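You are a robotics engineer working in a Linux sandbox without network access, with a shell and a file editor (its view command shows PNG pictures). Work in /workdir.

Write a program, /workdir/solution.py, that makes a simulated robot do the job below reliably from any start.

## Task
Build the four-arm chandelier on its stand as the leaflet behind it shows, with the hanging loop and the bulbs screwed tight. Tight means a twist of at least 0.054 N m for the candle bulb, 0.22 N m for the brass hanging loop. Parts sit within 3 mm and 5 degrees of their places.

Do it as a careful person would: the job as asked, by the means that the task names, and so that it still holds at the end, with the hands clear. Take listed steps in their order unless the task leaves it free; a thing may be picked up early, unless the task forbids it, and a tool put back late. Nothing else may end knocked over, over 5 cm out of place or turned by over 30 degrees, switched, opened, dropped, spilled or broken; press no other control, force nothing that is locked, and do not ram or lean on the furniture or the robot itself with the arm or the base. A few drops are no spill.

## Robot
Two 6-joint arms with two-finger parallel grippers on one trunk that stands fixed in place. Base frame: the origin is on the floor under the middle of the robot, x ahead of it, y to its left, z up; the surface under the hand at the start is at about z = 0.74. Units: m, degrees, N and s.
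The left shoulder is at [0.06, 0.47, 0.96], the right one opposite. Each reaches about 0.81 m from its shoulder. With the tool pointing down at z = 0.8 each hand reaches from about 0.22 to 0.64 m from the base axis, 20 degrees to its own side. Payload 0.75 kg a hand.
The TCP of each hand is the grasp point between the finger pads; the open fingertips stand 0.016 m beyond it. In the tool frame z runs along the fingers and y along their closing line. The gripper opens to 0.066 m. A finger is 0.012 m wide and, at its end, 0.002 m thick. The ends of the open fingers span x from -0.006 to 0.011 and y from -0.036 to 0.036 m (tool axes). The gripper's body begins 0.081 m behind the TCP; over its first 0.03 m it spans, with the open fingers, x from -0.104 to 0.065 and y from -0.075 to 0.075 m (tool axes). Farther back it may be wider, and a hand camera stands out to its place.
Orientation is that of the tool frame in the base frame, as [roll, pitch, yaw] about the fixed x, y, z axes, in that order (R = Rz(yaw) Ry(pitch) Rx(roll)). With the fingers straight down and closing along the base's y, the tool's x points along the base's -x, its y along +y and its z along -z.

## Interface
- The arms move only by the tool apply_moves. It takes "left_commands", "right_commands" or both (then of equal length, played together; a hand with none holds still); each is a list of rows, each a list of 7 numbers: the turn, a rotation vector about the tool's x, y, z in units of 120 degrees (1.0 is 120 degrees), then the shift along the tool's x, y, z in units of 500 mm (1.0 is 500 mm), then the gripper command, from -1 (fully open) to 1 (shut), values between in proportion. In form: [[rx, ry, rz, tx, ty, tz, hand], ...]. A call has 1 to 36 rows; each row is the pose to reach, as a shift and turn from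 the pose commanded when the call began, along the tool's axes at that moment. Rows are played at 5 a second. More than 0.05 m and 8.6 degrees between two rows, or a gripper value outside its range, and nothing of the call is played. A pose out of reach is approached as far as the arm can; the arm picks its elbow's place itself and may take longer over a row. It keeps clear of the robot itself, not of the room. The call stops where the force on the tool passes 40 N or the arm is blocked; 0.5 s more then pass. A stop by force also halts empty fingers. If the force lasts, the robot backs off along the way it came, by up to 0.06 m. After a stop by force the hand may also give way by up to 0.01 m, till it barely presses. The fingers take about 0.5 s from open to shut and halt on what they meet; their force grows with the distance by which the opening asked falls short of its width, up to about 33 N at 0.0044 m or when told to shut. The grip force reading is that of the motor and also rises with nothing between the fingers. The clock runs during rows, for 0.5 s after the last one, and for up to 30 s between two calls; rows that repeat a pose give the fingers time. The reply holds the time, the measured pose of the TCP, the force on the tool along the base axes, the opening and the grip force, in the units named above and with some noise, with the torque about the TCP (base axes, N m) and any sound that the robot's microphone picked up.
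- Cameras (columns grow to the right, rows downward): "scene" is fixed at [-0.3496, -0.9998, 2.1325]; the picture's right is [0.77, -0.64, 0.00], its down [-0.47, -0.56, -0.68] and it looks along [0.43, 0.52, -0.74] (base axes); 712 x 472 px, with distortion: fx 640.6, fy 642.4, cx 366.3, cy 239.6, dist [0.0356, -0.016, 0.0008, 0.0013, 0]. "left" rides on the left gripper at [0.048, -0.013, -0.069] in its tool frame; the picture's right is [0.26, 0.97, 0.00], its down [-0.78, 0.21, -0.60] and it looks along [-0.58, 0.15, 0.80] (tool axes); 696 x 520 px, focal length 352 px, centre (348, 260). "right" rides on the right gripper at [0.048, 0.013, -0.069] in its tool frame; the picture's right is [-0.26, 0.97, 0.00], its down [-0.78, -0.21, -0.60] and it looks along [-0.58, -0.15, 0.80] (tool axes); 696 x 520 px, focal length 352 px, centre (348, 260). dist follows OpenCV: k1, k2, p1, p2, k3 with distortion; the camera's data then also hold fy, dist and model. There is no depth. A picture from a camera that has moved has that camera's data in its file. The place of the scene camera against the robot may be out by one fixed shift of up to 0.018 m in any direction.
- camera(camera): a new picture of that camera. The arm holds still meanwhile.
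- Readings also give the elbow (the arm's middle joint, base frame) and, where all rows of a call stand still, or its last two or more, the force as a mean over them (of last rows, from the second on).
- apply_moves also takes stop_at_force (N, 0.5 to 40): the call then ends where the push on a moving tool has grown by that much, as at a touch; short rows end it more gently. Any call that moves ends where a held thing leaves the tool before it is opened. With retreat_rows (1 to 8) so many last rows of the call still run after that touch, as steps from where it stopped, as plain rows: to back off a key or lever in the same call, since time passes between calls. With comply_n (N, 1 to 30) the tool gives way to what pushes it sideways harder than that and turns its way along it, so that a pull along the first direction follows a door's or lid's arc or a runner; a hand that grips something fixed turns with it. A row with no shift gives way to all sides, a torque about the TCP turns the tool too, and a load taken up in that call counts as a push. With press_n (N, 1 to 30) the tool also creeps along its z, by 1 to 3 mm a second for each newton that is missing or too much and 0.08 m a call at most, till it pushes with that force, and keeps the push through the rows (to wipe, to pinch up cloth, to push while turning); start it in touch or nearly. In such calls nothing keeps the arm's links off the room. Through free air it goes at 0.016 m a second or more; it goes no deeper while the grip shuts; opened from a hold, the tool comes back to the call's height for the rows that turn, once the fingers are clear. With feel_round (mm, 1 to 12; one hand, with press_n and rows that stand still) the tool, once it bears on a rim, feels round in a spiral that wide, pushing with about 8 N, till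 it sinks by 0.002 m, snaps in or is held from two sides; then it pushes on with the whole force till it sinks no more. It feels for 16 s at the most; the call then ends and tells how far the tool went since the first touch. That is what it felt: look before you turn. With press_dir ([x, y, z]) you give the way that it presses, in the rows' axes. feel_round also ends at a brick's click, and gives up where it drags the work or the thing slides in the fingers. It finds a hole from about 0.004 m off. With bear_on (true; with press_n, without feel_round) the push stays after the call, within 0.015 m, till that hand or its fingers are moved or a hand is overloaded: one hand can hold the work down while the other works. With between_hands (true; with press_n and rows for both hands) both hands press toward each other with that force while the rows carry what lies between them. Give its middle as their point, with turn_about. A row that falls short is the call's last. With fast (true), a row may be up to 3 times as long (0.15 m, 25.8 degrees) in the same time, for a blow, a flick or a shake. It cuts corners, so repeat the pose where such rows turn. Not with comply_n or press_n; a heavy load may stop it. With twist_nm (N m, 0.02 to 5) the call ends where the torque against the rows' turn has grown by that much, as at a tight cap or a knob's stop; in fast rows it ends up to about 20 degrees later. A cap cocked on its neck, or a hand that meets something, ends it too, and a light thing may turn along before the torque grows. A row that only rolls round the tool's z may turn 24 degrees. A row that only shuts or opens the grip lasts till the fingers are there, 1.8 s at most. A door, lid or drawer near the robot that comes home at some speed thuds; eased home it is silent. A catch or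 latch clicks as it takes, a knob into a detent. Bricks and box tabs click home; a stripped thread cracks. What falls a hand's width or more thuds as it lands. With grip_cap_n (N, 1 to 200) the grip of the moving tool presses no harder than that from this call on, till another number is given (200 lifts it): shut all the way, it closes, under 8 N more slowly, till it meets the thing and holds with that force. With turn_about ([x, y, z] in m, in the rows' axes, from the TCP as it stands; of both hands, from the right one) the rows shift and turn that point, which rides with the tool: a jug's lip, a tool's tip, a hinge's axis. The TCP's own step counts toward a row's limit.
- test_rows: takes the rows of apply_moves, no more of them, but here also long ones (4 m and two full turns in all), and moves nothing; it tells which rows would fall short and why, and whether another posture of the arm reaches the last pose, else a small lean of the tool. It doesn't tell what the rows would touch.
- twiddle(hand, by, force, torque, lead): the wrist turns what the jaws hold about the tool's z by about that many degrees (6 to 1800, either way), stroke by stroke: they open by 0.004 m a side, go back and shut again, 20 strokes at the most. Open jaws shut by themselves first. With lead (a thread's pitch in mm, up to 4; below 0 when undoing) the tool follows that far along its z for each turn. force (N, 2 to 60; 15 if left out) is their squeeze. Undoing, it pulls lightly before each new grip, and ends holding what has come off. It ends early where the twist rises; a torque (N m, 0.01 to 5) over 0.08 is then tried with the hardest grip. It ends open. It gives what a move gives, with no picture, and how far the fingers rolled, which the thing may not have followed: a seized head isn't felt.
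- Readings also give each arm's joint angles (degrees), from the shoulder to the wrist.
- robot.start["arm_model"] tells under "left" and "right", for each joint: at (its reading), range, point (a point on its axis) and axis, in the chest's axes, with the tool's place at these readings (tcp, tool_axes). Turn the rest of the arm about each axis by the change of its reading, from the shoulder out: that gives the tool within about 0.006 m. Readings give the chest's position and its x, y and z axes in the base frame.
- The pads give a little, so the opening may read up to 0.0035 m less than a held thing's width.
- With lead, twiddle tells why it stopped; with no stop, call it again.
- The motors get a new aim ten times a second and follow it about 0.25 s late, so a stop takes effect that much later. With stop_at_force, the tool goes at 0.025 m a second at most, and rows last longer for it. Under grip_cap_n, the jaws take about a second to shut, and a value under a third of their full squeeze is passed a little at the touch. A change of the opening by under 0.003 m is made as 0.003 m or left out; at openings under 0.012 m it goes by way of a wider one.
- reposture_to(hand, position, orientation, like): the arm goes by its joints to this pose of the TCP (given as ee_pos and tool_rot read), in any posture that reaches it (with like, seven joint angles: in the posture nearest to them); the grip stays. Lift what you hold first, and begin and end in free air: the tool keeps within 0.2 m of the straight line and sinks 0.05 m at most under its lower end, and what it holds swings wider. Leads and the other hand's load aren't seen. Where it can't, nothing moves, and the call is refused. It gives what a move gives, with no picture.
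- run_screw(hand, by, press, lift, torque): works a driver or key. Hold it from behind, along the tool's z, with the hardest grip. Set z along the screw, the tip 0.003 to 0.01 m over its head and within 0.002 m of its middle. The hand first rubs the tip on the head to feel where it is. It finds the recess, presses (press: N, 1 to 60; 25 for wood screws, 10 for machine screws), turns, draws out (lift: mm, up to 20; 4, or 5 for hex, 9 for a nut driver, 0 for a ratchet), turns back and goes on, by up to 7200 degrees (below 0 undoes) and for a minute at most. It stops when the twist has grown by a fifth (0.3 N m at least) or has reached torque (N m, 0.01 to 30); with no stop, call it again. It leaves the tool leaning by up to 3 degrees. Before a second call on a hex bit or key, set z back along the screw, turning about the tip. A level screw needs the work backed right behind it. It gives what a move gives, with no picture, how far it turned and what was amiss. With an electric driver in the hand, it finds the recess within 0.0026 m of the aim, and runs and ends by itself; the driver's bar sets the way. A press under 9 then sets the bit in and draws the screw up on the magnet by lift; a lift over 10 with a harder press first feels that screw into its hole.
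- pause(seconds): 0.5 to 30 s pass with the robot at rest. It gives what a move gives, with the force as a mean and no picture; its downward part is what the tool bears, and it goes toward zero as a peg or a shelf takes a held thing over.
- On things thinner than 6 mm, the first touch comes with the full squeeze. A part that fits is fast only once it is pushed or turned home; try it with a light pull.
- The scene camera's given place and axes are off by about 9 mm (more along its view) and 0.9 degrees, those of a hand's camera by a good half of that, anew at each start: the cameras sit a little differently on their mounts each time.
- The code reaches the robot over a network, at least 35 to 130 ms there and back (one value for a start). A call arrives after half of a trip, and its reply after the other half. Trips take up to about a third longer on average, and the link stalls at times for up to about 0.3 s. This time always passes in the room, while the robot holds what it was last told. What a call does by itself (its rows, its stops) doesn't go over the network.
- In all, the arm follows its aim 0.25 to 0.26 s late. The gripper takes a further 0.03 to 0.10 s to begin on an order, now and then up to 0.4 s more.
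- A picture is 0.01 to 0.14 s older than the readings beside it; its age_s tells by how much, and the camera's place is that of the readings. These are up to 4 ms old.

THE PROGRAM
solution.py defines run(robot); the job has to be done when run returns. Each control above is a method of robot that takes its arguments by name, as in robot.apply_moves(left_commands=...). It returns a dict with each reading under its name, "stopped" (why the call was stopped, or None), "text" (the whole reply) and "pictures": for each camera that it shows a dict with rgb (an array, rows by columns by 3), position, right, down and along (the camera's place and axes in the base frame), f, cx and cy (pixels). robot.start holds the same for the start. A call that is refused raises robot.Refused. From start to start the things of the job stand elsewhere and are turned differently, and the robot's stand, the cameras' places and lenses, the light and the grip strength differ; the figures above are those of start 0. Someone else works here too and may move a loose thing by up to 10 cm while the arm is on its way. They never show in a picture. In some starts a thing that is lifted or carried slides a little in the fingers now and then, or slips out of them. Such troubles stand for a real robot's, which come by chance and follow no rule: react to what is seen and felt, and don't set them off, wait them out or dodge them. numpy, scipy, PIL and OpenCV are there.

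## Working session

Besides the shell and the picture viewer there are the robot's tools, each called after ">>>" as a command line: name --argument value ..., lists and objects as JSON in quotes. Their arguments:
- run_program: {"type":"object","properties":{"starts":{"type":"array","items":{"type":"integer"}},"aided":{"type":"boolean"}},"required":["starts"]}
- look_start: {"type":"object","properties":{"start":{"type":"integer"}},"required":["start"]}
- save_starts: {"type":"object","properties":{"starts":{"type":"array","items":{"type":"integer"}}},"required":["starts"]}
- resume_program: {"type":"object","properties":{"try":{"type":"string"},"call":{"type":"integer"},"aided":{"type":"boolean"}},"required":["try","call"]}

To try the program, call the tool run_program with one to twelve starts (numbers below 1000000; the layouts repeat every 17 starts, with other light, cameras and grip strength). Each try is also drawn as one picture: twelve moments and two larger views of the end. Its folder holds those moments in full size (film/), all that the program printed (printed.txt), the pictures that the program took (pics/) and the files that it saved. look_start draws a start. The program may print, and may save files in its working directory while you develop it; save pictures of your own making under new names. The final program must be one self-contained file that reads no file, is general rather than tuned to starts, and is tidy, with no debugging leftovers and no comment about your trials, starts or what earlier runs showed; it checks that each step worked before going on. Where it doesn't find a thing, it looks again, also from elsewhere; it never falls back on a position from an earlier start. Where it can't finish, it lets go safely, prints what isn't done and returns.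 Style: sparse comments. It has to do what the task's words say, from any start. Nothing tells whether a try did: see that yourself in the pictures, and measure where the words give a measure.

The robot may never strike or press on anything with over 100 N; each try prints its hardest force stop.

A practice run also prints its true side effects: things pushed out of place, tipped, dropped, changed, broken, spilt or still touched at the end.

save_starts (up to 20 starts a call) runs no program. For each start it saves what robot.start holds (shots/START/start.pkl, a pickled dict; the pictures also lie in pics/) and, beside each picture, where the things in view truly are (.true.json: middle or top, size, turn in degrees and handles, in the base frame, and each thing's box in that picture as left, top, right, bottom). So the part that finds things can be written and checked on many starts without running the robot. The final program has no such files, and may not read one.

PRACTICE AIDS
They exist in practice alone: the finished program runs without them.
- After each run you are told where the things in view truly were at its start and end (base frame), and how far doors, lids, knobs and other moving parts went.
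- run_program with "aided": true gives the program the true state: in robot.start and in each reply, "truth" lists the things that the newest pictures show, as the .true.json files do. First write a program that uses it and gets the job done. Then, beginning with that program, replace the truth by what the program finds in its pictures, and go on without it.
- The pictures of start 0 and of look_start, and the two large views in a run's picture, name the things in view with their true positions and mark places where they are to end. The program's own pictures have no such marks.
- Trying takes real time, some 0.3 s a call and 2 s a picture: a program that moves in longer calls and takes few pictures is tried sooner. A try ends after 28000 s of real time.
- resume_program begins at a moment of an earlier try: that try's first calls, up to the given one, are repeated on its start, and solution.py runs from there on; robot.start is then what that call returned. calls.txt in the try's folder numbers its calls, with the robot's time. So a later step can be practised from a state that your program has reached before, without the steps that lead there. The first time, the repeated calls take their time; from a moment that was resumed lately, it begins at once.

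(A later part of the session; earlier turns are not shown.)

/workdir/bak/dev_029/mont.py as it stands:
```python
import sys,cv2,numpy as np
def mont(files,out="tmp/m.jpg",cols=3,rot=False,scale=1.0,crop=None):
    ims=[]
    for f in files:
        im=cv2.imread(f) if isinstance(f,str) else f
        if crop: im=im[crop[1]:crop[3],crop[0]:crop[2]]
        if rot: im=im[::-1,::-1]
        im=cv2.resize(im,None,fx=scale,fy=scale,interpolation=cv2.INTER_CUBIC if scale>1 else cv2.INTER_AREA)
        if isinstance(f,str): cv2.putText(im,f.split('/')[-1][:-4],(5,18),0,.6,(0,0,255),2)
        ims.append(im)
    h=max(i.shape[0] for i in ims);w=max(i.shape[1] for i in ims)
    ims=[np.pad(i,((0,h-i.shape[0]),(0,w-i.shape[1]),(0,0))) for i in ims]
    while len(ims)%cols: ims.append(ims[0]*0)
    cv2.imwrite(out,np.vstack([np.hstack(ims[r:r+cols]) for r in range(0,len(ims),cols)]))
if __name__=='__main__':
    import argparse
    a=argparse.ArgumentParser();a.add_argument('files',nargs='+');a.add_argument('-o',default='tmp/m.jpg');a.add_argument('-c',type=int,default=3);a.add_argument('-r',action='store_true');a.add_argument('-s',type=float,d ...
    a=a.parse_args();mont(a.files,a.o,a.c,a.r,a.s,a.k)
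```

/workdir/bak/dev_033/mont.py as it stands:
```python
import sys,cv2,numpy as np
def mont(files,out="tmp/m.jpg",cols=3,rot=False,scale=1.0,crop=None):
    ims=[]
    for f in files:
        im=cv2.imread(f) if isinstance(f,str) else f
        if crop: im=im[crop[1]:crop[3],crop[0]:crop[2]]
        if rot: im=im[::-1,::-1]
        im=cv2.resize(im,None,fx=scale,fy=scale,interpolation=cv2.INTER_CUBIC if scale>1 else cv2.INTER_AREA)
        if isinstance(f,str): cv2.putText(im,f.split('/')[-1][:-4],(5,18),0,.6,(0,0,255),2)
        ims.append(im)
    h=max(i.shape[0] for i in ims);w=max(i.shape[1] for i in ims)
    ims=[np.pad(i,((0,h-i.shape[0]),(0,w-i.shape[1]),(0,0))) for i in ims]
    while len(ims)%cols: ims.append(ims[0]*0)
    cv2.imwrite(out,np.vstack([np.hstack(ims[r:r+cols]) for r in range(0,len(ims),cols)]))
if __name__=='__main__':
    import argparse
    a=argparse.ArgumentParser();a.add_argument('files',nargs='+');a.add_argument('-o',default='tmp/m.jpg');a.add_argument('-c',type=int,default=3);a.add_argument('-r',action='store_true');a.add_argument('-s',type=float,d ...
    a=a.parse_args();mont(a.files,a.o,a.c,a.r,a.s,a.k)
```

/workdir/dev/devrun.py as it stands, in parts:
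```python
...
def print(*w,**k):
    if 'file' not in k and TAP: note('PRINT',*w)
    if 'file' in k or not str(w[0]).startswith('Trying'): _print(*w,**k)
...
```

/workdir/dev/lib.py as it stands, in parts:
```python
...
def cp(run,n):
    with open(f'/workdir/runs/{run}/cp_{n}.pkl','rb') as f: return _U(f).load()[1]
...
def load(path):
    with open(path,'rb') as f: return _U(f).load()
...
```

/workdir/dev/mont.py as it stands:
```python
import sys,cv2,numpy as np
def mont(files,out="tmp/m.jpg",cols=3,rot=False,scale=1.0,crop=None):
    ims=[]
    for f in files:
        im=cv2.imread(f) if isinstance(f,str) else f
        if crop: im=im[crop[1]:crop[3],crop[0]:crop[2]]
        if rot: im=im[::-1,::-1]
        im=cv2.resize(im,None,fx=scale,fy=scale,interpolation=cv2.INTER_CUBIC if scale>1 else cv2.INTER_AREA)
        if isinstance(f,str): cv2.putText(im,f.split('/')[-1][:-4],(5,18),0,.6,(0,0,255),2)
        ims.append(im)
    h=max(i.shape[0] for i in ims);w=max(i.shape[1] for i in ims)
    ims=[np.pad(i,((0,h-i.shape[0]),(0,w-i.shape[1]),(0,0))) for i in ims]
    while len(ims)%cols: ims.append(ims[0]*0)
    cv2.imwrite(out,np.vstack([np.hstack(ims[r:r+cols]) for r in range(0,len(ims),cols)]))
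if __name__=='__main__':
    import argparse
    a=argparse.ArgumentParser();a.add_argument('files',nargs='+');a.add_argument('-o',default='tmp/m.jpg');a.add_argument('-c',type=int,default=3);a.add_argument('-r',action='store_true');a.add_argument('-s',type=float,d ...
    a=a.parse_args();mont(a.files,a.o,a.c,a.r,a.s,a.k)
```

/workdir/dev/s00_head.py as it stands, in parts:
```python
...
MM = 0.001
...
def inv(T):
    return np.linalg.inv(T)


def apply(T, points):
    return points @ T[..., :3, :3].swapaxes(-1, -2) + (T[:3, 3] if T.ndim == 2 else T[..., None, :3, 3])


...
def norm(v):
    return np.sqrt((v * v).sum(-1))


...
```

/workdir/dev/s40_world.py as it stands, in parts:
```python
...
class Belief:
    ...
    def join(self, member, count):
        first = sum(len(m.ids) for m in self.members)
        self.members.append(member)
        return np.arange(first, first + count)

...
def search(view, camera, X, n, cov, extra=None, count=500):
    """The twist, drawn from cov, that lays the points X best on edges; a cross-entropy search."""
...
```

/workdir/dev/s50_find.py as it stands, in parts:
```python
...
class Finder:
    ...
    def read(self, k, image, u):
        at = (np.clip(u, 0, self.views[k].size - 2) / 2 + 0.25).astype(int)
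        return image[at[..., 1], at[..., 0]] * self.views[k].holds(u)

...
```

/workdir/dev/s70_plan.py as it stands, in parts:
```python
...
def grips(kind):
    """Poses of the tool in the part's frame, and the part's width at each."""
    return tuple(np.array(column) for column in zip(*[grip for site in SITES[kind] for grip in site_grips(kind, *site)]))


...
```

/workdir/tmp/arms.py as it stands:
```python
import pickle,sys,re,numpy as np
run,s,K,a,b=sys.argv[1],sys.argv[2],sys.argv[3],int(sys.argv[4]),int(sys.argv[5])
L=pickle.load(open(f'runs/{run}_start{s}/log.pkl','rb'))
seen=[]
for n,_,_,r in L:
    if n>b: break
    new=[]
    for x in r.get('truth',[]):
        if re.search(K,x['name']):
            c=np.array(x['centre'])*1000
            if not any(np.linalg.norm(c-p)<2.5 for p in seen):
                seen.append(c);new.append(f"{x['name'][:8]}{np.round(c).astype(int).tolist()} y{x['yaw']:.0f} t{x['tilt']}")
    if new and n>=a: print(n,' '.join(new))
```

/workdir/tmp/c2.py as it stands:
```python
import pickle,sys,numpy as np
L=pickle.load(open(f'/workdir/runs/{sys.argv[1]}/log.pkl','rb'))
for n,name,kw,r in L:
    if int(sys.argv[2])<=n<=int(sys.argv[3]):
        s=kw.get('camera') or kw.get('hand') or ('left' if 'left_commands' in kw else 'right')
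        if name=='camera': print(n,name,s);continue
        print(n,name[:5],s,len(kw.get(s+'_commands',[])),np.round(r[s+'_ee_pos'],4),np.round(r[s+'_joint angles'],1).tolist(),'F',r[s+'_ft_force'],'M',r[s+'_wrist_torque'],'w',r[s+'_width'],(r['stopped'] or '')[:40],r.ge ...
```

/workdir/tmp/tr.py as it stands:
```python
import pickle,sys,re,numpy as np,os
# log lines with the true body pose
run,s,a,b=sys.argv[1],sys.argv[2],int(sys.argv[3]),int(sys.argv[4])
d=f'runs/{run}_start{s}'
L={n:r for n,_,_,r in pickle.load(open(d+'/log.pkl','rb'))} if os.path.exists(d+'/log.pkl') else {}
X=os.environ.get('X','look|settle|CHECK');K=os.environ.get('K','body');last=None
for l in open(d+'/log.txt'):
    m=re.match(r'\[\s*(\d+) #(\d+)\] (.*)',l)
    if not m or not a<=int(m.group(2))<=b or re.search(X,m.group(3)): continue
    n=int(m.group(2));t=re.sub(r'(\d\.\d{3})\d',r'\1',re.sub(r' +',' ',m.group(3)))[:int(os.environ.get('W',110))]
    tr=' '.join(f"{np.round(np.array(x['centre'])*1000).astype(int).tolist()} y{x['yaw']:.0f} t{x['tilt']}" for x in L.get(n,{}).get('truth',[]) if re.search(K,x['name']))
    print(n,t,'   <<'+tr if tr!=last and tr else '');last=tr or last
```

```bash
cd /workdir; cat > tmp/piv.py <<'E'
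import re,glob,numpy as np,collections
def site(k):
    for name,n,per in (('sock',78,13),('t7',26,13),('t20',26,13),('peg',12,6),('sock2',16,8),('t39',16,8)):
        if k<n: return name,k//per,k%per
        k-=n
rows=collections.defaultdict(list)
for f in sorted(glob.glob('runs/02[4-9]_start*/log.txt')+glob.glob('runs/03*_start*/log.txt')):
    cur=None
    for l in open(f):
        m=re.match(r'\[\s*(\d+) #(\d+)\] (.*)',l)
        if not m: continue
        t=m.group(3)
        p=re.match(r'plan arm (\w+) .* grip (\d+) (\w+)',t)
        if p: plan=(p.group(1),int(p.group(2)),p.group(3))
        if t.startswith('grasp'): cur=[f[5:-8],int(m.group(2)),plan,[]] if t.startswith('grasp arm') else None; 
        if t.startswith('grasp arm'): rows[(plan[0],)+site(plan[1])[:2]].append(cur)
        if cur and t.startswith('watch arm'):
            v=np.array(re.search(r'\[(.*)\]',t).group(1).split(),float);cur[3].append(round(np.linalg.norm(v[3:])))
        if cur and ('stuck' in t or 'slipped' in t or 'FORCED' in t): cur[3].append(t.split()[-1] if 'FORCED' not in t else 'F')
for k,v in sorted(rows.items()):
    print(k,len(v))
    print('   ',' '.join(f"{site(c[2][1])[2]}:{','.join(map(str,c[3]))}"+(f'({c[0]}#{c[1]})' if any(isinstance(x,str) or x>7 for x in c[3]) else '') for c in v))
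E
python tmp/piv.py
```

```text
('left', 'peg', 0) 1
    4:3,1
('left', 'sock', 0) 1
    6:1,0,0
('left', 'sock', 1) 35
    6:1,0,0,0,0,1,0 4:2,0,0 4:1,0,0 7:0,0,0 4:2,0,0 7:1,0,0,0 4:1,0,0 7:1,0,0,1 5:1,0,0 6:1,0,0 4:0,0,0 6:1,0,0 4:1,0,0,4,fingers.(026_start16#481) 4:1,0,0,2,3,2,6,3,0 4: 4: 5:2,4,0,0 6:1,0,0 6: 7:0,0,0 7:1,0,0 4:1,0,0,1 6:1,0,0 6:0,0,0 4:1,0,0 6:1,0,0 7:1,0,0 6:1,2,0,0 6:1,0,0,1 6:1,0,0,0,0 6:1,0,0 6:1,0,0 4:2,0,0 5:0,F,fingers.(033_start210#74) 6:0,0,0
('left', 'sock', 2) 11
    6:1,1,0 6:1,0,0 6:1,0,0 4:0,0,0,5 4: 6:1,0,0 6:1,0,0 6:1,0,0,3 6:1,0,0 6:1,1,0,11,1,0,12,1,0(031_start110#31) 6:0,0,0
('left', 'sock', 4) 7
    6:1,0,0,2,2,2,3,3,5,0,0,5,0,0,5,4,4 6: 6:4,5 6:1,0,0 6:2,0,0,0 6: 6:1,0,0
('left', 'sock', 5) 1
    8:1,0,0
('left', 't20', 0) 9
    2:2,0 7:1,0,0 7: 7:1,0,0 3:3,0 7:1,0,0 7:1,1,0 3:stuck.(033_start213#274) 2:stuck.(033_start215#273)
('left', 't20', 1) 4
    6:2,1,1,6,9,3,1(025_start5#31) 6: 6:1,1,1 6:3,1,0
('left', 't39', 0) 1
    2:6,0
('left', 't7', 0) 46
    2:3,1 2:1,1 2:1,0 2:2,0 2:2,0 2:2,1 2:2,0 2:1,0 2:1,1 2:1,0 2:2,0 2:1,1 2:2,0 2:1,0 2:2,0 2:2,1 6:1,0,0 2:1,1 2:1,0 2:1,0 2:1,0 2:1,1 2:2,0 2:1,1 2:2,0 2:1,0 2:1,0 2:2,0 2:2,1 2:2,0 6:1,0,0,1 2:2,0 6:1,0,0,3 2:1,0 2:1,0 2:2,0 2:2,0 2:0,1 2:2,0 2:2,1 2:2,1 2:2,0 2:1,1 2:1,0 2:1,0 2:2,0
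('left', 't7', 1) 89
    10:1,0 10:1,0 10:1,0 10:1,0 10:1,0 10:1,0 10:1,0 10:1,0 10:1,0 10:1,0 10:2,0 10:1,0 10:1,0 10:1,0 10:1,0 10:1,0 10:1,0 10:1,0 10:1,0 10:1,0 10:0,0 10:1,1 10:1,0 10:1,0 10:0,0 10:1,0 10:0,0 10:1,0 10:1,0 10:1,0 10:1,0 10:1,0 10:1,0 10:1,0 10:1,0 10:1,0 10:1,0 10:2,0 10:1,0 10:1,5 10:1,0 10:1,0 10:1,0 10:1,1 10:1,0 10:1,0 10:0,0 10:1,0 10:1,0 10:1,0 10:1,0 10:1,0 10:0,0 10:1,0 10:1,0 10:1,0 10:1,0 10:1,4 10:1,0 10:1,0 10:1,0 10:1,F,fingers.(033_start205#269) 10:1,0 10:1,0 10:1,0 10:1,0 10:1,F,fingers.(033_start208#201) 10:1,0 10:1,0 10:1,0 10:1,0 10:1,0 10:1,0 10:1,0 10:20,0,fingers.(033_start213#219) 9:1,0 10:1,0 10:1,0 10:1,0 10:2,0 10:0,0 10:2,0 10:1,0 10:18,23,0(033_start216#215) 10:1,0 10:1,0 10:1,0 10:1,0 10:1,0
('right', 'sock', 0) 1
    7:0,0,0
('right', 'sock', 1) 97
    6:1,0,0,1 6:0,0,0 6:0,0,0 6:0,0,0 6:0,0,0 6:0,0,0 6:0,0,0 6:0,3,0 6:1,0,0,3,3,1 6:0,0,0,2,1,2,3,3,3,1,3 6:1,0,0,2 6:0,0,0,1 6:1,0,0,1 6:1,0,0 6:0,0,0 6:0,0,0 6:1 6:1,0,0 6:0,0,0 6:1,0,0 6:1,0,0 6:1,0,0 6:1,0,0 6:0,0,0 6:0,0,0 6:0,0,0 6:1,0,0 6:1,0,0 6:1,0,0 6:1,0,0 6: 6:0,0,0 6:0,0,0 6:0,0,0,1 6:0,0,0 6:1,0,0 6:1,0,0 6:1,0,0 6:1,0,0 6:0,0,0 6:0,0,0 6:1,0,0 6:0,0,0 6:0,0,0 6:0,0,0 6:0,0,0 6:0,0,0 6:1,0,0 6:0,0,0,2 6:0,0,0 6:1,0,0 6:0,0,0,1,1 6:0,0,0,1 6:0,0,0 6:0,0,0 6:1,0,0 6:1,0,0 6:0,0,0 6:0,0,0 6:1,0,0 6: 6:1,0,0 6:1,0,0 6: 6:0,0,0 6:0,0,0 6:1,0,0 6:1,0,0,1 6:1,0,0 6:0,0,0 6:1,0,0 6: 6:1,0,0 6:1,0,0 6:1,0,0 6:1,0,0 6:0,0,0 6: 6:1,0,0 6:1,0,0 6:0,0,0 6: 6:0,0,0 6:1,0,0 6:1,0,0 6: 6:1,0,0,2 6:1,0,0 6:1,0,0 6:fingers.(033_start216#226) 6:0,0,0 6: 6:1,0,0 6: 6:0,0,0 6:0,0,0,1 6:1,0,0
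('right', 'sock', 4) 46
    6:1,0,0 6:1,0,0 6:1,0,0 6:0,0,0 6:0,0,0 6:0,0,0 6:0,0,0,2 6:0,0,0 6:0,0,0 6:0,0,0 6:1,0,0 6:1,0,0 6:0,0,0 6:1,0,0 6:1,0,0,1 6:0,0,0 6:1,0,0 6:0,0,0 6:0,0,0 6:1,0,0 6:1,0,0 6:0,0,0 6:0,0,0 6:0,0,0 6:1,0,0 6:1,0,0 6:0,0,0,2 6:0,0,0 6:0,0,0,1 6:0,0,0 6:1,0,0 6:1,0,0 5:1,0,0 6:0,0,0 6: 6:1,0,0 6:1,0,0 6:0,0,0 6:1,0,0 6:1,0,0 6:0,0,0 6: 6:1,0,0 6:1,0,0 6:0,0,0 6:0,0,0
('right', 'sock2', 1) 1
    2:0,0
```

```bash
cd /workdir; K='zzz' W=130 X='zzzz' python tmp/tr.py 033 216 212 232; python tmp/arms.py 033 216 'arm|bead' 0 460;  python tmp/c2.py 033_start216 214 229
```

```text
212  look 212 right tra0.59 bod0.76 arm0.40 arm0.78 arm0.55 arm0.77 loo0.82 pan0.62 
212 rests arm 0.777 [-0.3 0. -1.2 0.4 0.9 -0.2] 
212 locate 0.775 
212 CHECKPOINT mount arm 2 
212 plan arm left cost 1.586 take 0.986 grip 101 meet 
215  look 215 left tra0.50 arm0.71 arm0.79 pla0.93 bal0.74 
215 grasp arm support 0.794 moved [ 0.8 1.3 -0. 0. 0. 0.3] 
217  settle [-0.61 -0.013 -0.267] q [-0.05 0.09 0.08 0.15 0.16 -0.01] 
218 shut 0.000 width 0.007 for 0.007 
220  look 220 left tra1.00 arm0.52 arm0.10 pla0.93 bal0.70 pan0.69 
220  look 220 left tra1.00 arm0.52 arm0.69 pla0.93 bal0.70 pan0.69 
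220 watch arm 0.693 [-10.1 -0.3 -8.9 0.6 -18.3 -0.1] 
220 CHECKPOINT mount arm 2 
220 deliver arm left 0.600 meet 
220 meet 0.309 [0.32 0.093 0.807] 4.948 
222  look 222 left tra1.00 bod0.67 arm0.11 arm0.74 bea0.78 
222  look 222 left tra1.00 bod0.67 arm0.52 arm0.74 bea0.78 
222  look 222 left tra1.00 bod0.67 arm0.55 arm0.74 bea0.78 
222 watch arm 0.523 [ -6.9 0.2 -20.3 -0.1 -23.4 -0.3] 
222 PRINT Trying again: the other hand cannot take the arm. 
222 CHECKPOINT mount arm 2 
222 deliver arm left 0.600 meet 
222 meet 0.735 [0.381 0.032 0.914] 4.411 
224  look 224 left tra0.73 bod0.90 arm0.43 pan0.71 sle0.54 bul0.83 
224  look 224 left tra0.74 bod0.90 arm0.49 pan0.71 sle0.52 bul0.83 
224  look 224 left tra0.73 bod0.90 arm0.48 pan0.71 sle0.54 bul0.83 
224 watch arm 0.433 [ 0.3 -0.3 0.8 -0.2 0.2 0.3] 
224 plan arm right cost 0.026 take 0.026 grip 19 fit 
226  look 226 right tra0.53 bod0.71 arm0.76 arm0.43 arm0.70 bea0.68 loo0.17 pan0.50 pan0.72 sle0.53 
226  look 226 right tra0.55 bod0.71 arm0.75 arm0.73 arm0.70 bea0.75 loo0.15 pan0.56 pan0.68 sle0.54 
226 grasp arm support 0.725 moved [-5.4 -5.7 -9.5 9.9 -8.6 -0.5] 
226 PRINT Trying again: the arm has moved. 
226 CHECKPOINT mount arm 2 
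226 deliver arm left 0.600 meet 
226 meet 1.023 [ 0.326 -0.047 0.943] 1.244 
229 PRINT Trying again: the arm slipped out of the fingers. 
229 CHECKPOINT mount arm 2 
229 plan arm left cost 1.586 take 0.986 grip 80 meet 
231  look 231 left tra0.31 bod0.73 arm0.57 pla0.87 bal0.69 
231 grasp arm support 0.565 moved [-1.1 -1.4 0.1 0. -0. -0.5] 
1 curved b[325, 260, 793] y-90 t1 curved b[400, 259, 793] y-90 t1 curved b[475, 259, 793] y-90 t1 curved b[549, 259, 793] y-90 t1 amber be[289, -23, 767] y164 t0
126 curved b[402, 259, 821] y-90 t2
128 curved b[285, 70, 842] y-131 t3
138 curved b[286, 68, 840] y-131 t3
140 curved b[418, -92, 897] y64 t0
142 curved b[418, -92, 889] y64 t2
144 curved b[418, -93, 882] y65 t2
147 curved b[419, -90, 883] y64 t2
150 curved b[419, -93, 874] y65 t1
152 curved b[418, -93, 866] y65 t2
154 curved b[419, -92, 858] y65 t1
156 curved b[419, -92, 855] y65 t1
165 curved b[374, -83, 856] y87 t0
178 curved b[326, 259, 822] y-90 t2
180 curved b[321, 26, 862] y-117 t5
190 curved b[322, 25, 859] y-117 t4
192 curved b[443, -167, 898] y-4 t1
194 curved b[444, -166, 888] y-5 t2
196 curved b[445, -166, 884] y-5 t2
197 curved b[448, -166, 884] y-5 t2
203 curved b[445, -167, 874] y-6 t1
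205 curved b[445, -167, 863] y-6 t1
207 curved b[445, -167, 857] y-6 t1
219 curved b[476, 259, 798] y-89 t16
221 curved b[310, 55, 825] y-114 t27
223 curved b[351, -4, 947] y-128 t18
228 curved b[317, -65, 920] y-117 t64
229 curved b[337, 5, 769] y-125 t82 amber be[201, 5, 653] y-40 t139
230 amber be[958, 441, 15] y129 t0
236 curved b[548, 259, 819] y-90 t1
238 curved b[346, 61, 855] y-140 t5
250 curved b[348, 60, 857] y-140 t4
252 curved b[362, -231, 904] y-95 t0
254 curved b[359, -237, 887] y-95 t2
256 curved b[360, -236, 883] y-95 t2
259 curved b[363, -236, 885] y-95 t2
263 curved b[361, -236, 875] y-95 t1
265 curved b[361, -236, 865] y-95 t1
267 curved b[361, -236, 856] y-95 t1
311 curved b[446, -167, 854] y-5 t2
312 curved b[429, -216, 856] y-30 t1 curved b[398, -109, 855] y62 t1 curved b[326, -247, 855] y-118 t1
313 curved b[431, -214, 855] y-28 t1
363 curved b[336, 4, 796] y-125 t84
365 curved b[349, 56, 853] y-68 t26
370 curved b[348, 57, 850] y-68 t26
374 curved b[348, 55, 848] y-68 t26
377 curved b[292, -141, 898] y151 t1
379 curved b[295, -142, 887] y152 t2
381 curved b[295, -142, 884] y152 t2
383 curved b[293, -140, 882] y152 t2
385 curved b[294, -143, 880] y152 t2
388 curved b[295, -141, 873] y151 t2
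390 curved b[295, -141, 865] y152 t2
392 curved b[294, -141, 858] y151 t1
394 curved b[294, -141, 855] y151 t1
214 apply left 19 [0.4656 0.3377 0.8082] [-4.9, 40.7, 0.0, 100.8, 60.9, 72.2, 39.5] F [-12.9, -0.9, 4.6] M [0.13, -0.02, -0.1] w 0.0183  
215 camera left
216 apply left 4 [0.4663 0.3071 0.7929] [-0.8, 42.8, 0.0, 100.9, 64.9, 68.9, 38.2] F [1.3, 1.5, 4.7] M [-0.22, 0.11, -0.18] w 0.0183  
217 apply left 3 [0.4655 0.2994 0.7882] [0.2, 43.4, 0.0, 100.9, 65.7, 68.0, 38.0] F [4.1, 1.0, 4.5] M [-0.16, 0.17, -0.27] w 0.0183  
218 apply left 2 [0.4653 0.2992 0.788 ] [0.3, 43.4, 0.0, 100.9, 65.7, 68.0, 38.2] F [-1.9, 1.6, 6.0] M [0.09, -0.07, 0.01] w 0.0073  
219 apply left 6 [0.4649 0.2995 0.8152] [0.3, 39.2, 0.0, 102.0, 64.5, 69.0, 41.7] F [14.8, -0.7, -10.7] M [0.11, -0.17, 0.22] w 0.007  
220 camera left
221 apply left 14 [0.3149 0.0971 0.846 ] [30.2, 41.3, 0.0, 106.3, 83.8, 78.0, 34.1] F [4.8, -0.8, 4.2] M [-0.14, 0.1, -0.29] w 0.0071  
222 camera left
223 apply left 10 [0.3713 0.0327 0.9518] [33.2, 53.7, 0.0, 66.3, 87.8, 101.1, 57.7] F [-17.5, 11.4, 4.0] M [0.29, -0.2, 0.19] w 0.0071  
224 camera left
225 apply right 16 [ 0.3225 -0.0419  1.0168] [56.7, 25.5, 0.0, 62.6, 4.7, 86.4, 98.9] F [-8.3, -14.5, -4.4] M [-0.27, 0.23, 0.08] w 0.029  
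226 camera right
227 apply right 16 [ 0.2562 -0.4057  1.0597] [12.8, -29.9, 0.0, 118.2, 5.5, 90.6, 1.1] F [8.1, 3.1, 3.4] M [-0.01, -0.33, -0.05] w 0.029  
228 apply left 7 [ 0.317  -0.0412  0.9687] [44.8, 55.7, 0.0, 73.3, 113.2, 97.8, 46.0] F [3.3, -2.1, 2.3] M [-0.1, -0.05, -0.28] w 0.0024  
229 apply left 2 [ 0.3165 -0.0417  0.9671] [44.9, 55.7, 0.0, 73.7, 113.4, 97.7, 45.9] F [5.2, -5.5, 0.8] M [-0.02, -0.03, -0.23] w 0.0174  
```

```bash
cd /workdir; cat runs/033_start216/printed.txt | tail -20; ls runs/033_start216/v_2[12]*
```

```text
Giving up: the next bead is nowhere to be seen.
Not done: 1 x bead not fitted; 1 x loop not fitted; 4 x pan not fitted; 4 x sleeve not fitted; 4 x bulb not fitted.
runs/033_start216/v_212.jpg
runs/033_start216/v_215.jpg
runs/033_start216/v_22.jpg
runs/033_start216/v_220.jpg
runs/033_start216/v_222.jpg
runs/033_start216/v_224.jpg
runs/033_start216/v_226.jpg
```

```bash
cd /workdir; export OMP_NUM_THREADS=1; sed -n 1,60p dev/lib.py; cat dev/devrun.py | head -120
```

```text
import pickle,sys,json,os,time,glob
for f in sorted(glob.glob('/workdir/dev/s[0-9][0-9]_*.py')): exec(compile(open(f).read(),f,'exec'))
sys.path.insert(0,'/workdir/dev')
from mont import mont
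exec(open('/workdir/dev/devtools.py').read())

class _U(pickle.Unpickler):
    def persistent_load(s,p): return None if p=='robot' else SHAPES[p[1]]
    def find_class(s,m,n): return globals()[n] if n in globals() and not m.startswith(('numpy','scipy','builtins')) else Job if n=='DevJob' else super().find_class(m,n)
def snap(run,n):
    with open(f'/workdir/runs/{run}/b_{n}.pkl','rb') as f: world,hand,q,width,png,f_,centre=_U(f).load()
    v=View.__new__(View);Picture.__init__(v,dict(rgb=cv2.imdecode(png,1),f=f_,cx=centre[0]+.5,cy=centre[1]+.5));v.hand,v.q,v.width=hand,q,width
    return world,hand,v
def cp(run,n):
    with open(f'/workdir/runs/{run}/cp_{n}.pkl','rb') as f: return _U(f).load()[1]
def tile(ims,c=2,path='/workdir/tmp/m.jpg'):
    ims=ims+[ims[0]*0]*(-len(ims)%c);cv2.imwrite(path,np.vstack([np.hstack(ims[k:k+c]) for k in range(0,len(ims),c)]))
def plot(x,y,c=None,title='',xl=None,yl=None,size=(420,300)):
    W,H=size;im=np.full((H,W,3),255,np.uint8);xl=xl or (np.min(x),np.max(x)+1e-9);yl=yl or (np.min(y),np.max(y)+1e-9)
    f=lambda a,b:(int(40+(a-xl[0])/(xl[1]-xl[0])*(W-50)),int(H-20-(b-yl[0])/(yl[1]-yl[0])*(H-40)))
    for t in np.linspace(0,1,5):
        a,b=xl[0]+t*(xl[1]-xl[0]),yl[0]+t*(yl[1]-yl[0])
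        cv2.line(im,f(a,yl[0]),f(a,yl[1]),(220,)*3);cv2.line(im,f(xl[0],b),f(xl[1],b),(220,)*3)
        cv2.putText(im,f'{a:.3g}',(f(a,0)[0]-15,H-5),0,.35,0);cv2.putText(im,f'{b:.3g}',(0,f(0,b)[1]+4),0,.35,0)
    for k,(a,b) in enumerate(zip(x,y)): cv2.circle(im,f(a,b),2,(0,0,220) if c is None or c[k]>0 else (220,0,0) if c[k]<0 else (0,160,0),-1)
    cv2.putText(im,title,(45,13),0,.45,0);return im
class _P(pickle.Pickler):
    def persistent_id(s,o): return ('shape',next(k for k,v in SHAPES.items() if v is o)) if isinstance(o,Shape) and o is not FINGERTIP else None
def dump(o,path):
    with open(path,'wb') as f: _P(f).dump(o)
def load(path):
    with open(path,'rb') as f: return _U(f).load()
def calls(run): return sorted(int(f.split('_')[-1][:-4]) for f in glob.glob(f'/workdir/runs/{run}/b_*.pkl'))
def truth_at(run,n):
    L=pickle.load(open(f'/workdir/runs/{run}/log.pkl','rb'));return next(r for k,_,_,r in L if k==n).get('truth',[])
import pickle,time,os,sys,traceback
class Tap:
    """dev: records calls"""
    def __init__(s,robot): s.r=robot;s.start=robot.start;s.log=[];s.n=0;s.Refused=robot.Refused;s.t=robot.start.get('t',0);s.pic=0;s.truth=None
    def __getattr__(s,name):
        if name.startswith('__'): raise AttributeError(name)
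        f=getattr(s.r,name)
        def call(**kw):
            s.n+=1
            try: r=f(**kw)
            except s.Refused as e: note('REFUSED',name,str(e)[:300]);raise
            s.t=r.get('t',s.t)
            q={k:v for k,v in r.items() if k!='pictures'}
            q['pictures']={c:{k:v for k,v in p.items() if k!='rgb'} for c,p in r.get('pictures',{}).items()}
            if r.get('stopped') or 'as far as the arm' in r['text']: note('STOP',name,{k:v for k,v in kw.items() if 'commands' not in k},r.get('stopped'),'|',r['text'][:230].replace('\n',' '))
            if r.get('sound'): note('SOUND',r['sound'])
            with open('log.pks','ab') as h: pickle.dump((s.n,name,kw,q),h)
            s.pic+=name=='camera'
            if s.pic>CAP: s.pic=-9999;raise Enough
            return r
        return call
def fm(w):
    if isinstance(w,np.ndarray): return str(w.real.round(2) if w.dtype==complex else (w/U6).round(1) if w.shape==(6,) else w.round(4))
    return f'{w:.4f}' if isinstance(w,float) else str(w)
TAP=None
def note(*w):
    with open("log.txt","a") as f: print(f"[{TAP.t:4.0f} #{TAP.n}]",*map(fm,w),file=f)
_print=print
def print(*w,**k):
    if 'file' not in k and TAP: note('PRINT',*w)
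    if 'file' in k or not str(w[0]).startswith('Trying'): _print(*w,**k)
def show(t,T=None):
    sd=np.sqrt(np.diag(t.belief.cov)[t.ids])/U6
    return f"{t.kind} {(t.value[:3,3]*1000).round(1)} {(turn_vector(t.value[:3,:3])/DEG).round(1) if T is None else (twist_between(T,t.value)/U6).round(1)} sd {sd.round(1)}"
class _P(pickle.Pickler):
    def persistent_id(s,o): return 'robot' if isinstance(o,Tap) else ('shape',next(k for k,v in SHAPES.items() if v is o)) if isinstance(o,Shape) and o is not FINGERTIP else None
class _U(pickle.Unpickler):
    def persistent_load(s,p): return s.robot if p=='robot' else SHAPES[p[1]]
    def find_class(s,m,n): return globals()[n] if n in globals() and not m.startswith(('numpy','scipy','builtins')) else super().find_class(m,n)
def checkpoint(robot,state,name):
    sys.modules.setdefault(World.__module__,type(sys)('m')).__dict__.update(globals())
    with open(f'cp_{robot.n}.pkl','wb') as f: _P(f).dump((robot.n,state))
    note('CHECKPOINT',name)
def restore(robot,path):
    with open(path,'rb') as f:
        u=_U(f);u.robot=robot;robot.n,state=u.load();return state
_look,_absorb=Hand.look,World.absorb
def look(self):
    v=_look(self);v.n=TAP.n;return v
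Hand.look=look
def absorb(self,view,hint=None):
    if SNAP and not hasattr(view,'outlines'):
        sys.modules.setdefault(World.__module__,type(sys)('m')).__dict__.update(globals())
        with open(f'b_{view.n}.pkl','wb') as f: _P(f).dump((self,view.hand,view.q,view.width,cv2.imencode('.png',view.rgb,[cv2.IMWRITE_PNG_COMPRESSION,1])[1],view.f,view.centre))
    _absorb(self,view,hint)
    cv2.imwrite(f'v_{view.n}.jpg',drawn(view),[1,88])
    if VERBOSE: note('   look',view.n,view.hand.side,fmt({t:s for t,s in view.support.items() if len(view.outlines[t])>25}))
World.absorb=absorb
SNAP=VERBOSE=True
RESUME=None
CAP=290
STOP_AFTER=None
class Enough(Exception): pass
class DevJob(Job):
    def mount(self,kind):
        if STOP_AFTER and STOP_AFTER(self,kind): raise Enough
        checkpoint(TAP,self,f'mount {kind} {self.count(kind)}');super().mount(kind)
    def bring_body(self):
        checkpoint(TAP,self,'body');super().bring_body()
    def make_room(self):
        checkpoint(TAP,self,'room');super().make_room();self.prepared=True
    def find(self,views,points):
        before=[p for p in self.world.parts if not p.known]
        super().find(views,points)
        for p in before: note('found' if p.known else 'MISSING',p.kind,*([p.pose()[:3,3],'lean',round(float(lean(p.pose())),1),'yaw',round(float(heading(p.pose()[:,0]))),'score',round(float(p.score),2)] if p.known else []))
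def run(robot):
    global TAP
    TAP=Tap(robot);job=restore(TAP,RESUME) if RESUME and robot.start['t']>5 else DevJob(TAP)
    try:
        try:
            if not getattr(job,'prepared',0): job.prepare()
            job.assemble()
        except (Hopeless,Trouble,robot.Refused) as trouble:
            print(f"Giving up: {trouble}.")
        checkpoint(TAP,job,'end');job.finish()
    except Enough: pass
    except Exception: traceback.print_exc(file=sys.stdout)
```

```bash
cd /workdir; export OMP_NUM_THREADS=1 OPENBLAS_NUM_THREADS=1; cat > tmp/piv2.py <<'E'
exec(open('/workdir/dev/lib.py').read())
import re
np.set_printoptions(suppress=True,precision=1,linewidth=200)
# after-lift location of the gripped point in the hand, and pivot centre
for run,n in (('033_start213',224),('033_start216',220),('033_start216',222),('033_start216',179),('033_start213',173)):
    cps=sorted(int(f.split('_')[-1][:-4]) for f in glob.glob(f'runs/{run}/cp_*.pkl'))
    k=min(c for c in cps if c>=n);job=cp(run,k);h=job.left
    if h.load: print(run,k,apply(h.load.value,np.array([7,0,38.])*MM)*1000,apply(h.load.value,np.array([20,0,48.])*MM)*1000,apply(h.load.value,np.array([4.5,0,30.])*MM)*1000)
H=grips('arm')[0][101];print(apply(inv(H),np.array([[7,0,38.],[20,0,48],[4.5,0,30]])*MM)*1000)
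E
python tmp/piv2.py
grep -h "grip" runs/033_start21[36]/calls.txt | head -3; for s in 204 205 206 208 210 212 213 214 215 216 217 220; do python - <<E
import pickle,numpy as np
L=pickle.load(open('runs/033_start$s/log.pkl','rb'))
print($s,max(r.get('left_grip_force',0) for _,_,_,r in L),max(r.get('right_grip_force',0) for _,_,_,r in L))
E
done
```

```text
033_start213 224 [-4.7  0.1 14.4] [ 7.4  0.2 25.5] [-13.    0.1  13.3]
033_start216 220 [-4.9 -0.3 10.1] [ 7.6 -0.4 20.8] [-13.2  -0.3   9.2]
033_start216 222 [-14.6  -0.3   5.2] [-7.5 -0.5 19.9] [-22.   -0.2   1.1]
033_start216 179 [4.  0.1 6.4] [19.1  0.1 12.8] [-4.2  0.1  8.1]
033_start213 173 [ 4.3 -0.   7.6] [19.3 -0.  14.2] [-3.9  0.   9.2]
[[ 3.2  0.   7. ]
 [18.4 -0.  13.3]
 [-5.   0.   8.8]]
204 33.8 33.7
205 20.7 20.7
206 29.6 29.8
208 21.5 21.8
210 23.6 23.7
212 26.5 26.8
213 21.9 21.6
214 33.7 34.1
215 33.6 33.9
216 20.4 21.0
217 33.7 33.8
220 33.7 34.3
```

```bash
cd /workdir; K='loop' W=100 python tmp/tr.py 033 204 330 665 | grep -v "locate\|watch loop 0\.[789]" | cut -c1-150 | head -120
```

```text
330 rests bead 0.872 [-1. 0.1 3.5 -0.3 -0.8 0. ] 
330 plan loop left cost 4.602 take 0.058 grip 15 put 
333 grasp loop support 0.812 moved [ 0.1 0.7 0. 0. -0.1 0.3] 
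336 shut 0.000 width 0.036 for 0.036 
338 deliver loop left 4.548 put 
342 down loop height 0.001 drop 0 
345 rests loop 0.755 [-0.4 -0.1 0.2 -0. 0.2 1.1] 
345 plan loop right cost 2.646 take 0.396 grip 5 fit 
348 grasp loop support 0.765 moved [-0.7 -1. 0. -0.2 0. 0.3] 
352 shut 0.000 width 0.004 for 0.007 
354 deliver loop right 2.176 fit 
356 watch loop 0.648 [ 7.5 -1.9 3.4 2.4 8.1 0.3] 
356 PRINT Trying again: the loop has slid in the fingers. 
356 deliver loop right 0.535 fit 
358 watch loop 0.611 [ 0.2 -0.1 0.1 0.1 0.5 0. ] 
360 watch loop 0.655 [ 0.2 -0.1 -0.3 0.1 0.3 0.1] 
363 probe loop 0 miss 0.000 depth -0.001 off [ 0. -0.005] w 0.000 
364 sunk loop 0.670 depth -0.001 droop -1.294 off [ 0.001 -0.002] w 0.000 
367 watch loop 0.610 [-0.3 0.9 -0.4 -0.9 -1. 1.3] 
375 probe loop 1 miss 0.000 depth -0.001 off [-0. -0.004] w 0.000 
376 sunk loop 0.685 depth -0.003 droop 0.507 off [0. 0.001] w 0.000 
379 watch loop 0.550 [ 2.2 2.6 -5.2 -3. 2.7 1.9] 
387 probe loop 2 miss 0.003 depth -0.000 off [ 0.001 -0.001] w 0.000 
388 sunk loop 0.703 depth -0.002 droop -1.100 off [0.003 0.003] w 0.000 
391 watch loop 0.616 [-0.1 1.3 -1.3 -1.5 -0.4 -0.9] 
399 probe loop 3 miss 0.000 depth -0.002 off [-0.001 -0.002] w 0.000 
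400 sunk loop 0.749 depth -0.003 droop -0.152 off [0.001 0.001] w 0.000 
403 watch loop 0.651 [ 0.2 0.9 -1.9 -1.1 -0.5 0.1] 
405 probe loop 4 miss 0.000 depth -0.003 off [ 0.001 -0.002] w 0.000 
406 sunk loop 0.789 depth -0.004 droop -0.124 off [0.001 0. ] w 0.000 
417 probe loop 5 miss 0.001 depth -0.003 off [-0.001 -0.001] w 0.000 
418 sunk loop 0.751 depth -0.004 droop -0.647 off [-0. -0.] w 0.000 
429 probe loop 6 miss 0.001 depth -0.004 off [ 0.001 -0.004] w 0.000 
430 sunk loop 0.786 depth -0.004 droop 0.093 off [ 0.001 -0.003] w 0.000 
441 probe loop 7 miss 0.002 depth -0.005 off [ 0.001 -0.001] w 0.000 
442 sunk loop 0.789 depth -0.006 droop 0.422 off [0.001 0. ] w 0.000 
453 probe loop 8 miss 0.003 depth -0.005 off [ 0. -0.003] w 0.000 
454 sunk loop 0.784 depth -0.005 droop -0.208 off [ 0.001 -0.002] w 0.000 
465 probe loop 9 miss 0.004 depth -0.001 off [ 0.004 -0.002] w 0.000 
466 sunk loop 0.762 depth -0.001 droop -0.452 off [ 0.005 -0.001] w 0.000 
467 PRINT Trying again: the loop does not go on. 
473 found body [ 0.35 -0.143 0.752] lean 0.300 yaw 11 score 0.470 
473 deliver loop right 1.149 fit 
486 probe loop 0 miss 0.002 depth -0.004 off [ 0. -0.002] w 0.000 
487 sunk loop 0.760 depth -0.005 droop 0.154 off [ 0.001 -0.001] w 0.000 
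496 probe loop 1 miss 0.001 depth -0.004 off [ 0. -0.002] w 0.000 
497 sunk loop 0.773 depth -0.005 droop -0.193 off [ 0.001 -0.001] w 0.000 
508 probe loop 2 miss 0.001 depth -0.004 off [-0. -0.001] w 0.000 
509 sunk loop 0.780 depth -0.004 droop 0.458 off [ 0. -0.001] w 0.000 
520 probe loop 3 miss 0.004 depth -0.000 off [ 0.004 -0.001] w 0.000 
521 sunk loop 0.765 depth -0.001 droop -0.736 off [ 0.004 -0. ] w 0.000 
529 probe loop 4 miss 0.002 depth -0.000 off [ 0.004 -0.001] w 0.000 
530 sunk loop 0.782 depth -0.001 droop -0.208 off [ 0.004 -0. ] w 0.000 
541 probe loop 5 miss 0.003 depth -0.001 off [ 0.003 -0.001] w 0.000 
542 sunk loop 0.769 depth -0.001 droop -0.384 off [ 0.004 -0. ] w 0.000 
553 probe loop 6 miss 0.004 depth -0.001 off [ 0.005 -0.001] w 0.000 
554 sunk loop 0.806 depth -0.002 droop -0.389 off [0.005 0. ] w 0.000 
565 probe loop 7 miss 0.002 depth -0.001 off [0.001 0. ] w 0.000 
566 sunk loop 0.808 depth -0.002 droop -1.716 off [0.004 0.001] w 0.000 
577 STOP apply_moves {} stopped in row 6 (right hand): the force on the tool passed its limit at 40 N (t 
577 probe loop 8 miss 0.003 depth -0.007 off [-0.001 -0.003] w 0.000 
578 sunk loop 0.846 depth -0.006 droop 0.266 off [-0.001 -0.003] w 0.000 
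589 probe loop 9 miss 0.002 depth -0.001 off [ 0.002 -0.001] w 0.000 
590 sunk loop 0.798 depth -0.002 droop 0.669 off [ 0.003 -0. ] w 0.000 
591 PRINT Trying again: the loop does not go on. 
597 found body [ 0.352 -0.143 0.752] lean 0.300 yaw 10 score 0.470 
597 deliver loop right 0.567 fit 
601 watch loop 0.649 [ 0.2 0.4 -0. -0.2 0.2 0. ] 
611 probe loop 0 miss 0.000 depth 0.004 off [-0.002 -0. ] w 0.000 
612 sunk loop 0.853 depth 0.004 droop -0.235 off [-0.001 0.001] w 0.000 
613 down loop height -0.000 drop 0 
620 stroke 0 turned 464.659 twist 0.073 free True off [ 0.579 -0.676 -1.364] 
624 stroke 1 turned 643.819 twist 0.059 free True off [-0.499 -0.372 0.773] 
628 stroke 2 turned 822.785 twist 0.005 free True off [-0.397 -0.373 2.31 ] 
633 stroke 3 turned 1002.396 twist 0.086 free True off [1.18 0.012 0.279] 
637 stroke 4 turned 1181.398 twist 0.022 free True off [ 1.465 -0.396 0.615] 
643 stroke 5 turned 1360.332 twist 0.058 free True off [-0.127 -0.173 -0.513] 
647 stroke 6 turned 1539.201 twist 0.002 free True off [-0.729 -0.175 1.01 ] 
652 stroke 7 turned 1718.585 twist 0.062 free True off [-0.729 -0.175 2.147] 
658 STOP apply_moves {'twist_nm': 0.12} stopped in row 23 (right hand): the torque grew by the amount as 
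658 stroke 8 turned 1823.474 twist -0.217 free False off [ 0.253 -0.182 0.319] 
659  step 0.244 lag 1.660 q5 85.979 0.004 
660  step 0.312 lag 2.168 q5 90.471 0.004 
661  step 0.396 lag 2.392 q5 95.247 0.004 
662  step 0.473 lag 2.264 q5 100.375 0.004 
665 plan pan right cost 0.000 take 0.000 grip 4 fit 
```

```bash
cd /workdir; K='loop' W=100 X=look python tmp/tr.py 033 204 354 376 | cut -c1-150;  python tmp/c2.py 033_start204 357 376 | cut -c1-140; python tmp/arms.py 033 204 'loop|body' 350 620 | head -30; python dev/mont.py runs/033_start204/v_{360,364,418,487,554,612}.jpg -c 3 -s 0.7
```

```text
354 watch loop 0.881 [-0.5 -0.5 0. 0.6 0.3 0.4] 
354 CHECKPOINT mount loop 0 
354 deliver loop right 2.176 fit 
356 watch loop 0.648 [ 7.5 -1.9 3.4 2.4 8.1 0.3] 
356 locate 0.871 
356 PRINT Trying again: the loop has slid in the fingers. 
356 CHECKPOINT mount loop 0 
356 deliver loop right 0.535 fit 
358 watch loop 0.611 [ 0.2 -0.1 0.1 0.1 0.5 0. ] 
358 locate 0.824 
360 watch loop 0.655 [ 0.2 -0.1 -0.3 0.1 0.3 0.1] 
360 locate 0.817 
361  settle [ 0.203 -0.413 0.628] q [ 0. -0.23 0.22 -0.1 -0.19 0.03] 
362  settle [ 0.105 -0.324 0.73 ] q [ 0.02 -0.22 0.19 -0.1 -0.15 0.25] 
363 probe loop 0 miss 0.000 depth -0.001 off [ 0. -0.005] w 0.000 
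364 sunk loop 0.670 depth -0.001 droop -1.294 off [ 0.001 -0.002] w 0.000 
367 watch loop 0.610 [-0.3 0.9 -0.4 -0.9 -1. 1.3] 
367 locate 0.830 
368  settle [-0.237 -0.367 0.181] q [-0.08 -0.11 0.12 0.13 -0.04 0.1 ] 
369  settle [1.119 1.011 0.146] q [-0.13 -0.08 0.06 0.17 -0.44 0.04] 
370  settle [-0.342 -0.733 0.172] q [-0.13 -0.06 0.04 0.2 0.12 0.13] 
371  settle [0.4 0.267 0.355] q [-0.13 -0.08 0.03 0.2 -0.16 0.23] 
372  settle [0.418 0.291 0.234] q [-0.18 -0.05 0. 0.29 -0.14 0.06] 
373  settle [0.417 0.284 0.134] q [-0.18 -0.04 0.01 0.29 -0.15 0.16] 
374  settle [ 0.492 0.209 -0.058] q [-0.18 0.04 -0.07 0.26 -0.05 0.17] 
375 probe loop 1 miss 0.000 depth -0.001 off [-0. -0.004] w 0.000 
376 sunk loop 0.685 depth -0.003 droop 0.507 off [0. 0.001] w 0.000 
357 apply right 5 [ 0.3439 -0.1343  1.0085] [52.2, 16.1, 0.0, 78.6, -5.3, 85.4, -107.2] F [-10.8, -12.1, -7.1] M [0.23, -0.3, 0.01] w 0.0051
358 camera right
359 apply right 3 [ 0.3443 -0.135   0.9976] [51.8, 16.4, 0.0, 80.1, -4.7, 83.7, -107.2] F [1.6, 2.4, 5.7] M [-0.37, 0.08, 0.01] w 0.0051  
360 camera right
361 apply right 2 [ 0.3444 -0.1346  0.9926] [51.6, 17.0, 0.0, 80.2, -4.4, 83.6, -107.4] F [-0.1, 1.0, 7.5] M [-0.31, 0.14, -0.04] w 0.0051  
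362 apply right 2 [ 0.3445 -0.1347  0.9925] [51.6, 17.0, 0.0, 80.2, -4.3, 83.6, -107.7] F [-1.3, 0.8, 5.7] M [0.06, -0.15, 0.0] w 0.0051  
363 apply right 5 [ 0.3455 -0.1316  0.9922] [51.8, 16.6, 0.0, 80.9, -4.3, 81.9, -107.1] F [5.8, 11.1, 21.8] M [-0.4, 0.2, 0.04] w 0.0049  
364 camera right
365 apply right 4 [ 0.3454 -0.1319  1.0085] [51.8, 16.5, 0.0, 77.8, -4.3, 85.5, -107.1] F [0.7, 0.8, -8.2] M [0.19, -0.29, -0.01] w 0.0049  
366 apply right 3 [ 0.3446 -0.1352  0.9992] [51.6, 16.5, 0.0, 79.6, -4.3, 84.3, -107.2] F [1.4, 3.7, 5.6] M [-0.27, 0.19, -0.08] w 0.0049  
367 camera right
368 apply right 2 [ 0.3444 -0.1347  0.9929] [52.0, 16.1, 0.0, 81.6, -5.2, 81.8, -108.4] F [12.2, 14.4, 3.1] M [-0.21, 0.29, -0.09] w 0.0049 
369 apply right 2 [ 0.3432 -0.1358  0.9929] [52.0, 16.1, 0.0, 81.6, -5.2, 82.3, -108.4] F [6.2, 8.1, -0.9] M [0.28, -0.17, 0.02] w 0.0049  
370 apply right 2 [ 0.3444 -0.1344  0.9929] [52.0, 16.0, 0.0, 81.6, -5.2, 81.8, -108.5] F [11.4, 13.2, 2.8] M [-0.28, 0.19, -0.05] w 0.0049 
371 apply right 2 [ 0.3438 -0.1352  0.9927] [52.0, 16.0, 0.0, 81.7, -5.2, 82.0, -108.5] F [7.8, 9.9, -1.5] M [0.3, -0.16, 0.04] w 0.0049  
372 apply right 2 [ 0.3437 -0.1352  0.9928] [52.1, 16.0, 0.0, 81.7, -5.3, 82.0, -108.4] F [7.2, 8.0, 0.3] M [-0.18, 0.28, -0.04] w 0.0049  
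373 apply right 2 [ 0.3437 -0.1352  0.9929] [52.1, 15.9, 0.0, 81.8, -5.3, 81.9, -108.4] F [6.4, 7.4, -0.1] M [-0.17, 0.31, -0.01] w 0.0049  
374 apply right 2 [ 0.3436 -0.1352  0.9931] [52.1, 15.9, 0.0, 81.8, -5.3, 81.9, -108.4] F [2.8, 4.1, -1.6] M [-0.09, 0.18, -0.05] w 0.0049  
375 apply right 5 [ 0.3449 -0.132   0.9919] [52.3, 15.5, 0.0, 82.6, -5.5, 79.9, -108.2] F [5.6, 10.0, 22.0] M [-0.35, 0.29, 0.04] w 0.0049  
376 camera right
541 brass ch[354, -138, 848] y-34 t0
```

View /workdir/tmp/m.jpg

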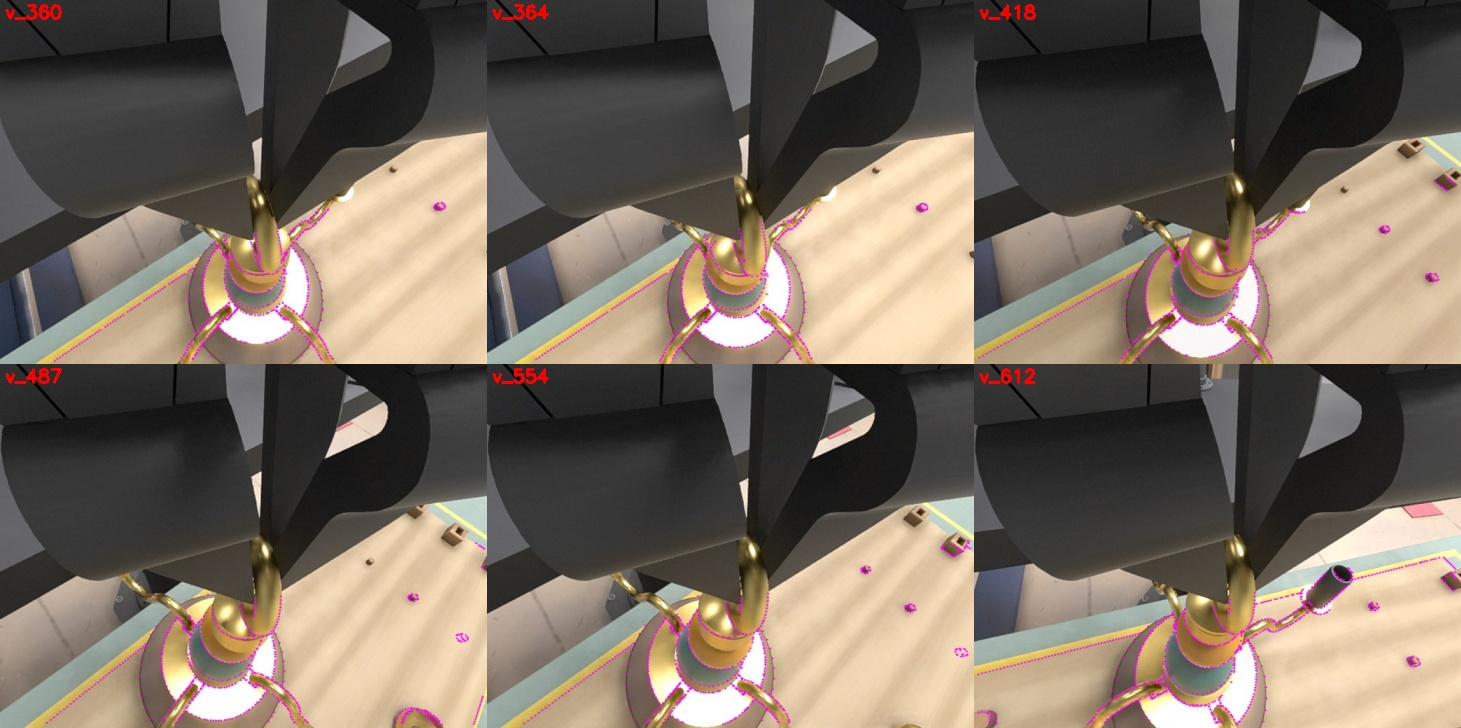

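```bash
cd /workdir; python - <<'E'
import pickle,numpy as np
L=pickle.load(open('runs/033_start204/log.pkl','rb'))
names=set(x['name'] for n,_,_,r in L for x in r.get('truth',[]));print(names)
last=None
for n,name,kw,r in L:
    if 351<=n<=420 or 595<=n<=620:
        t=[(x['name'][:9],np.round(np.array(x['centre'])*1000,1).tolist(),x['yaw'],x['tilt']) for x in r.get('truth',[]) if 'loop' in x['name'] or 'body' in x['name'] or 'ring' in x['name']]
        if t!=last and name!='camera': print(n,t)
        last=t
E
```

```text
{'brass chandelier body', 'teal baluster', 'curved brass arm', 'candle bulb', 'ivory candle sleeve', 'amber bead', 'brass clamping plate', 'brass drip pan'}
351 [('brass cha', [352.0, -139.0, 848.0], -34.0, 0)]
620 [('brass cha', [354.0, -138.0, 849.0], -34.0, 0)]
```

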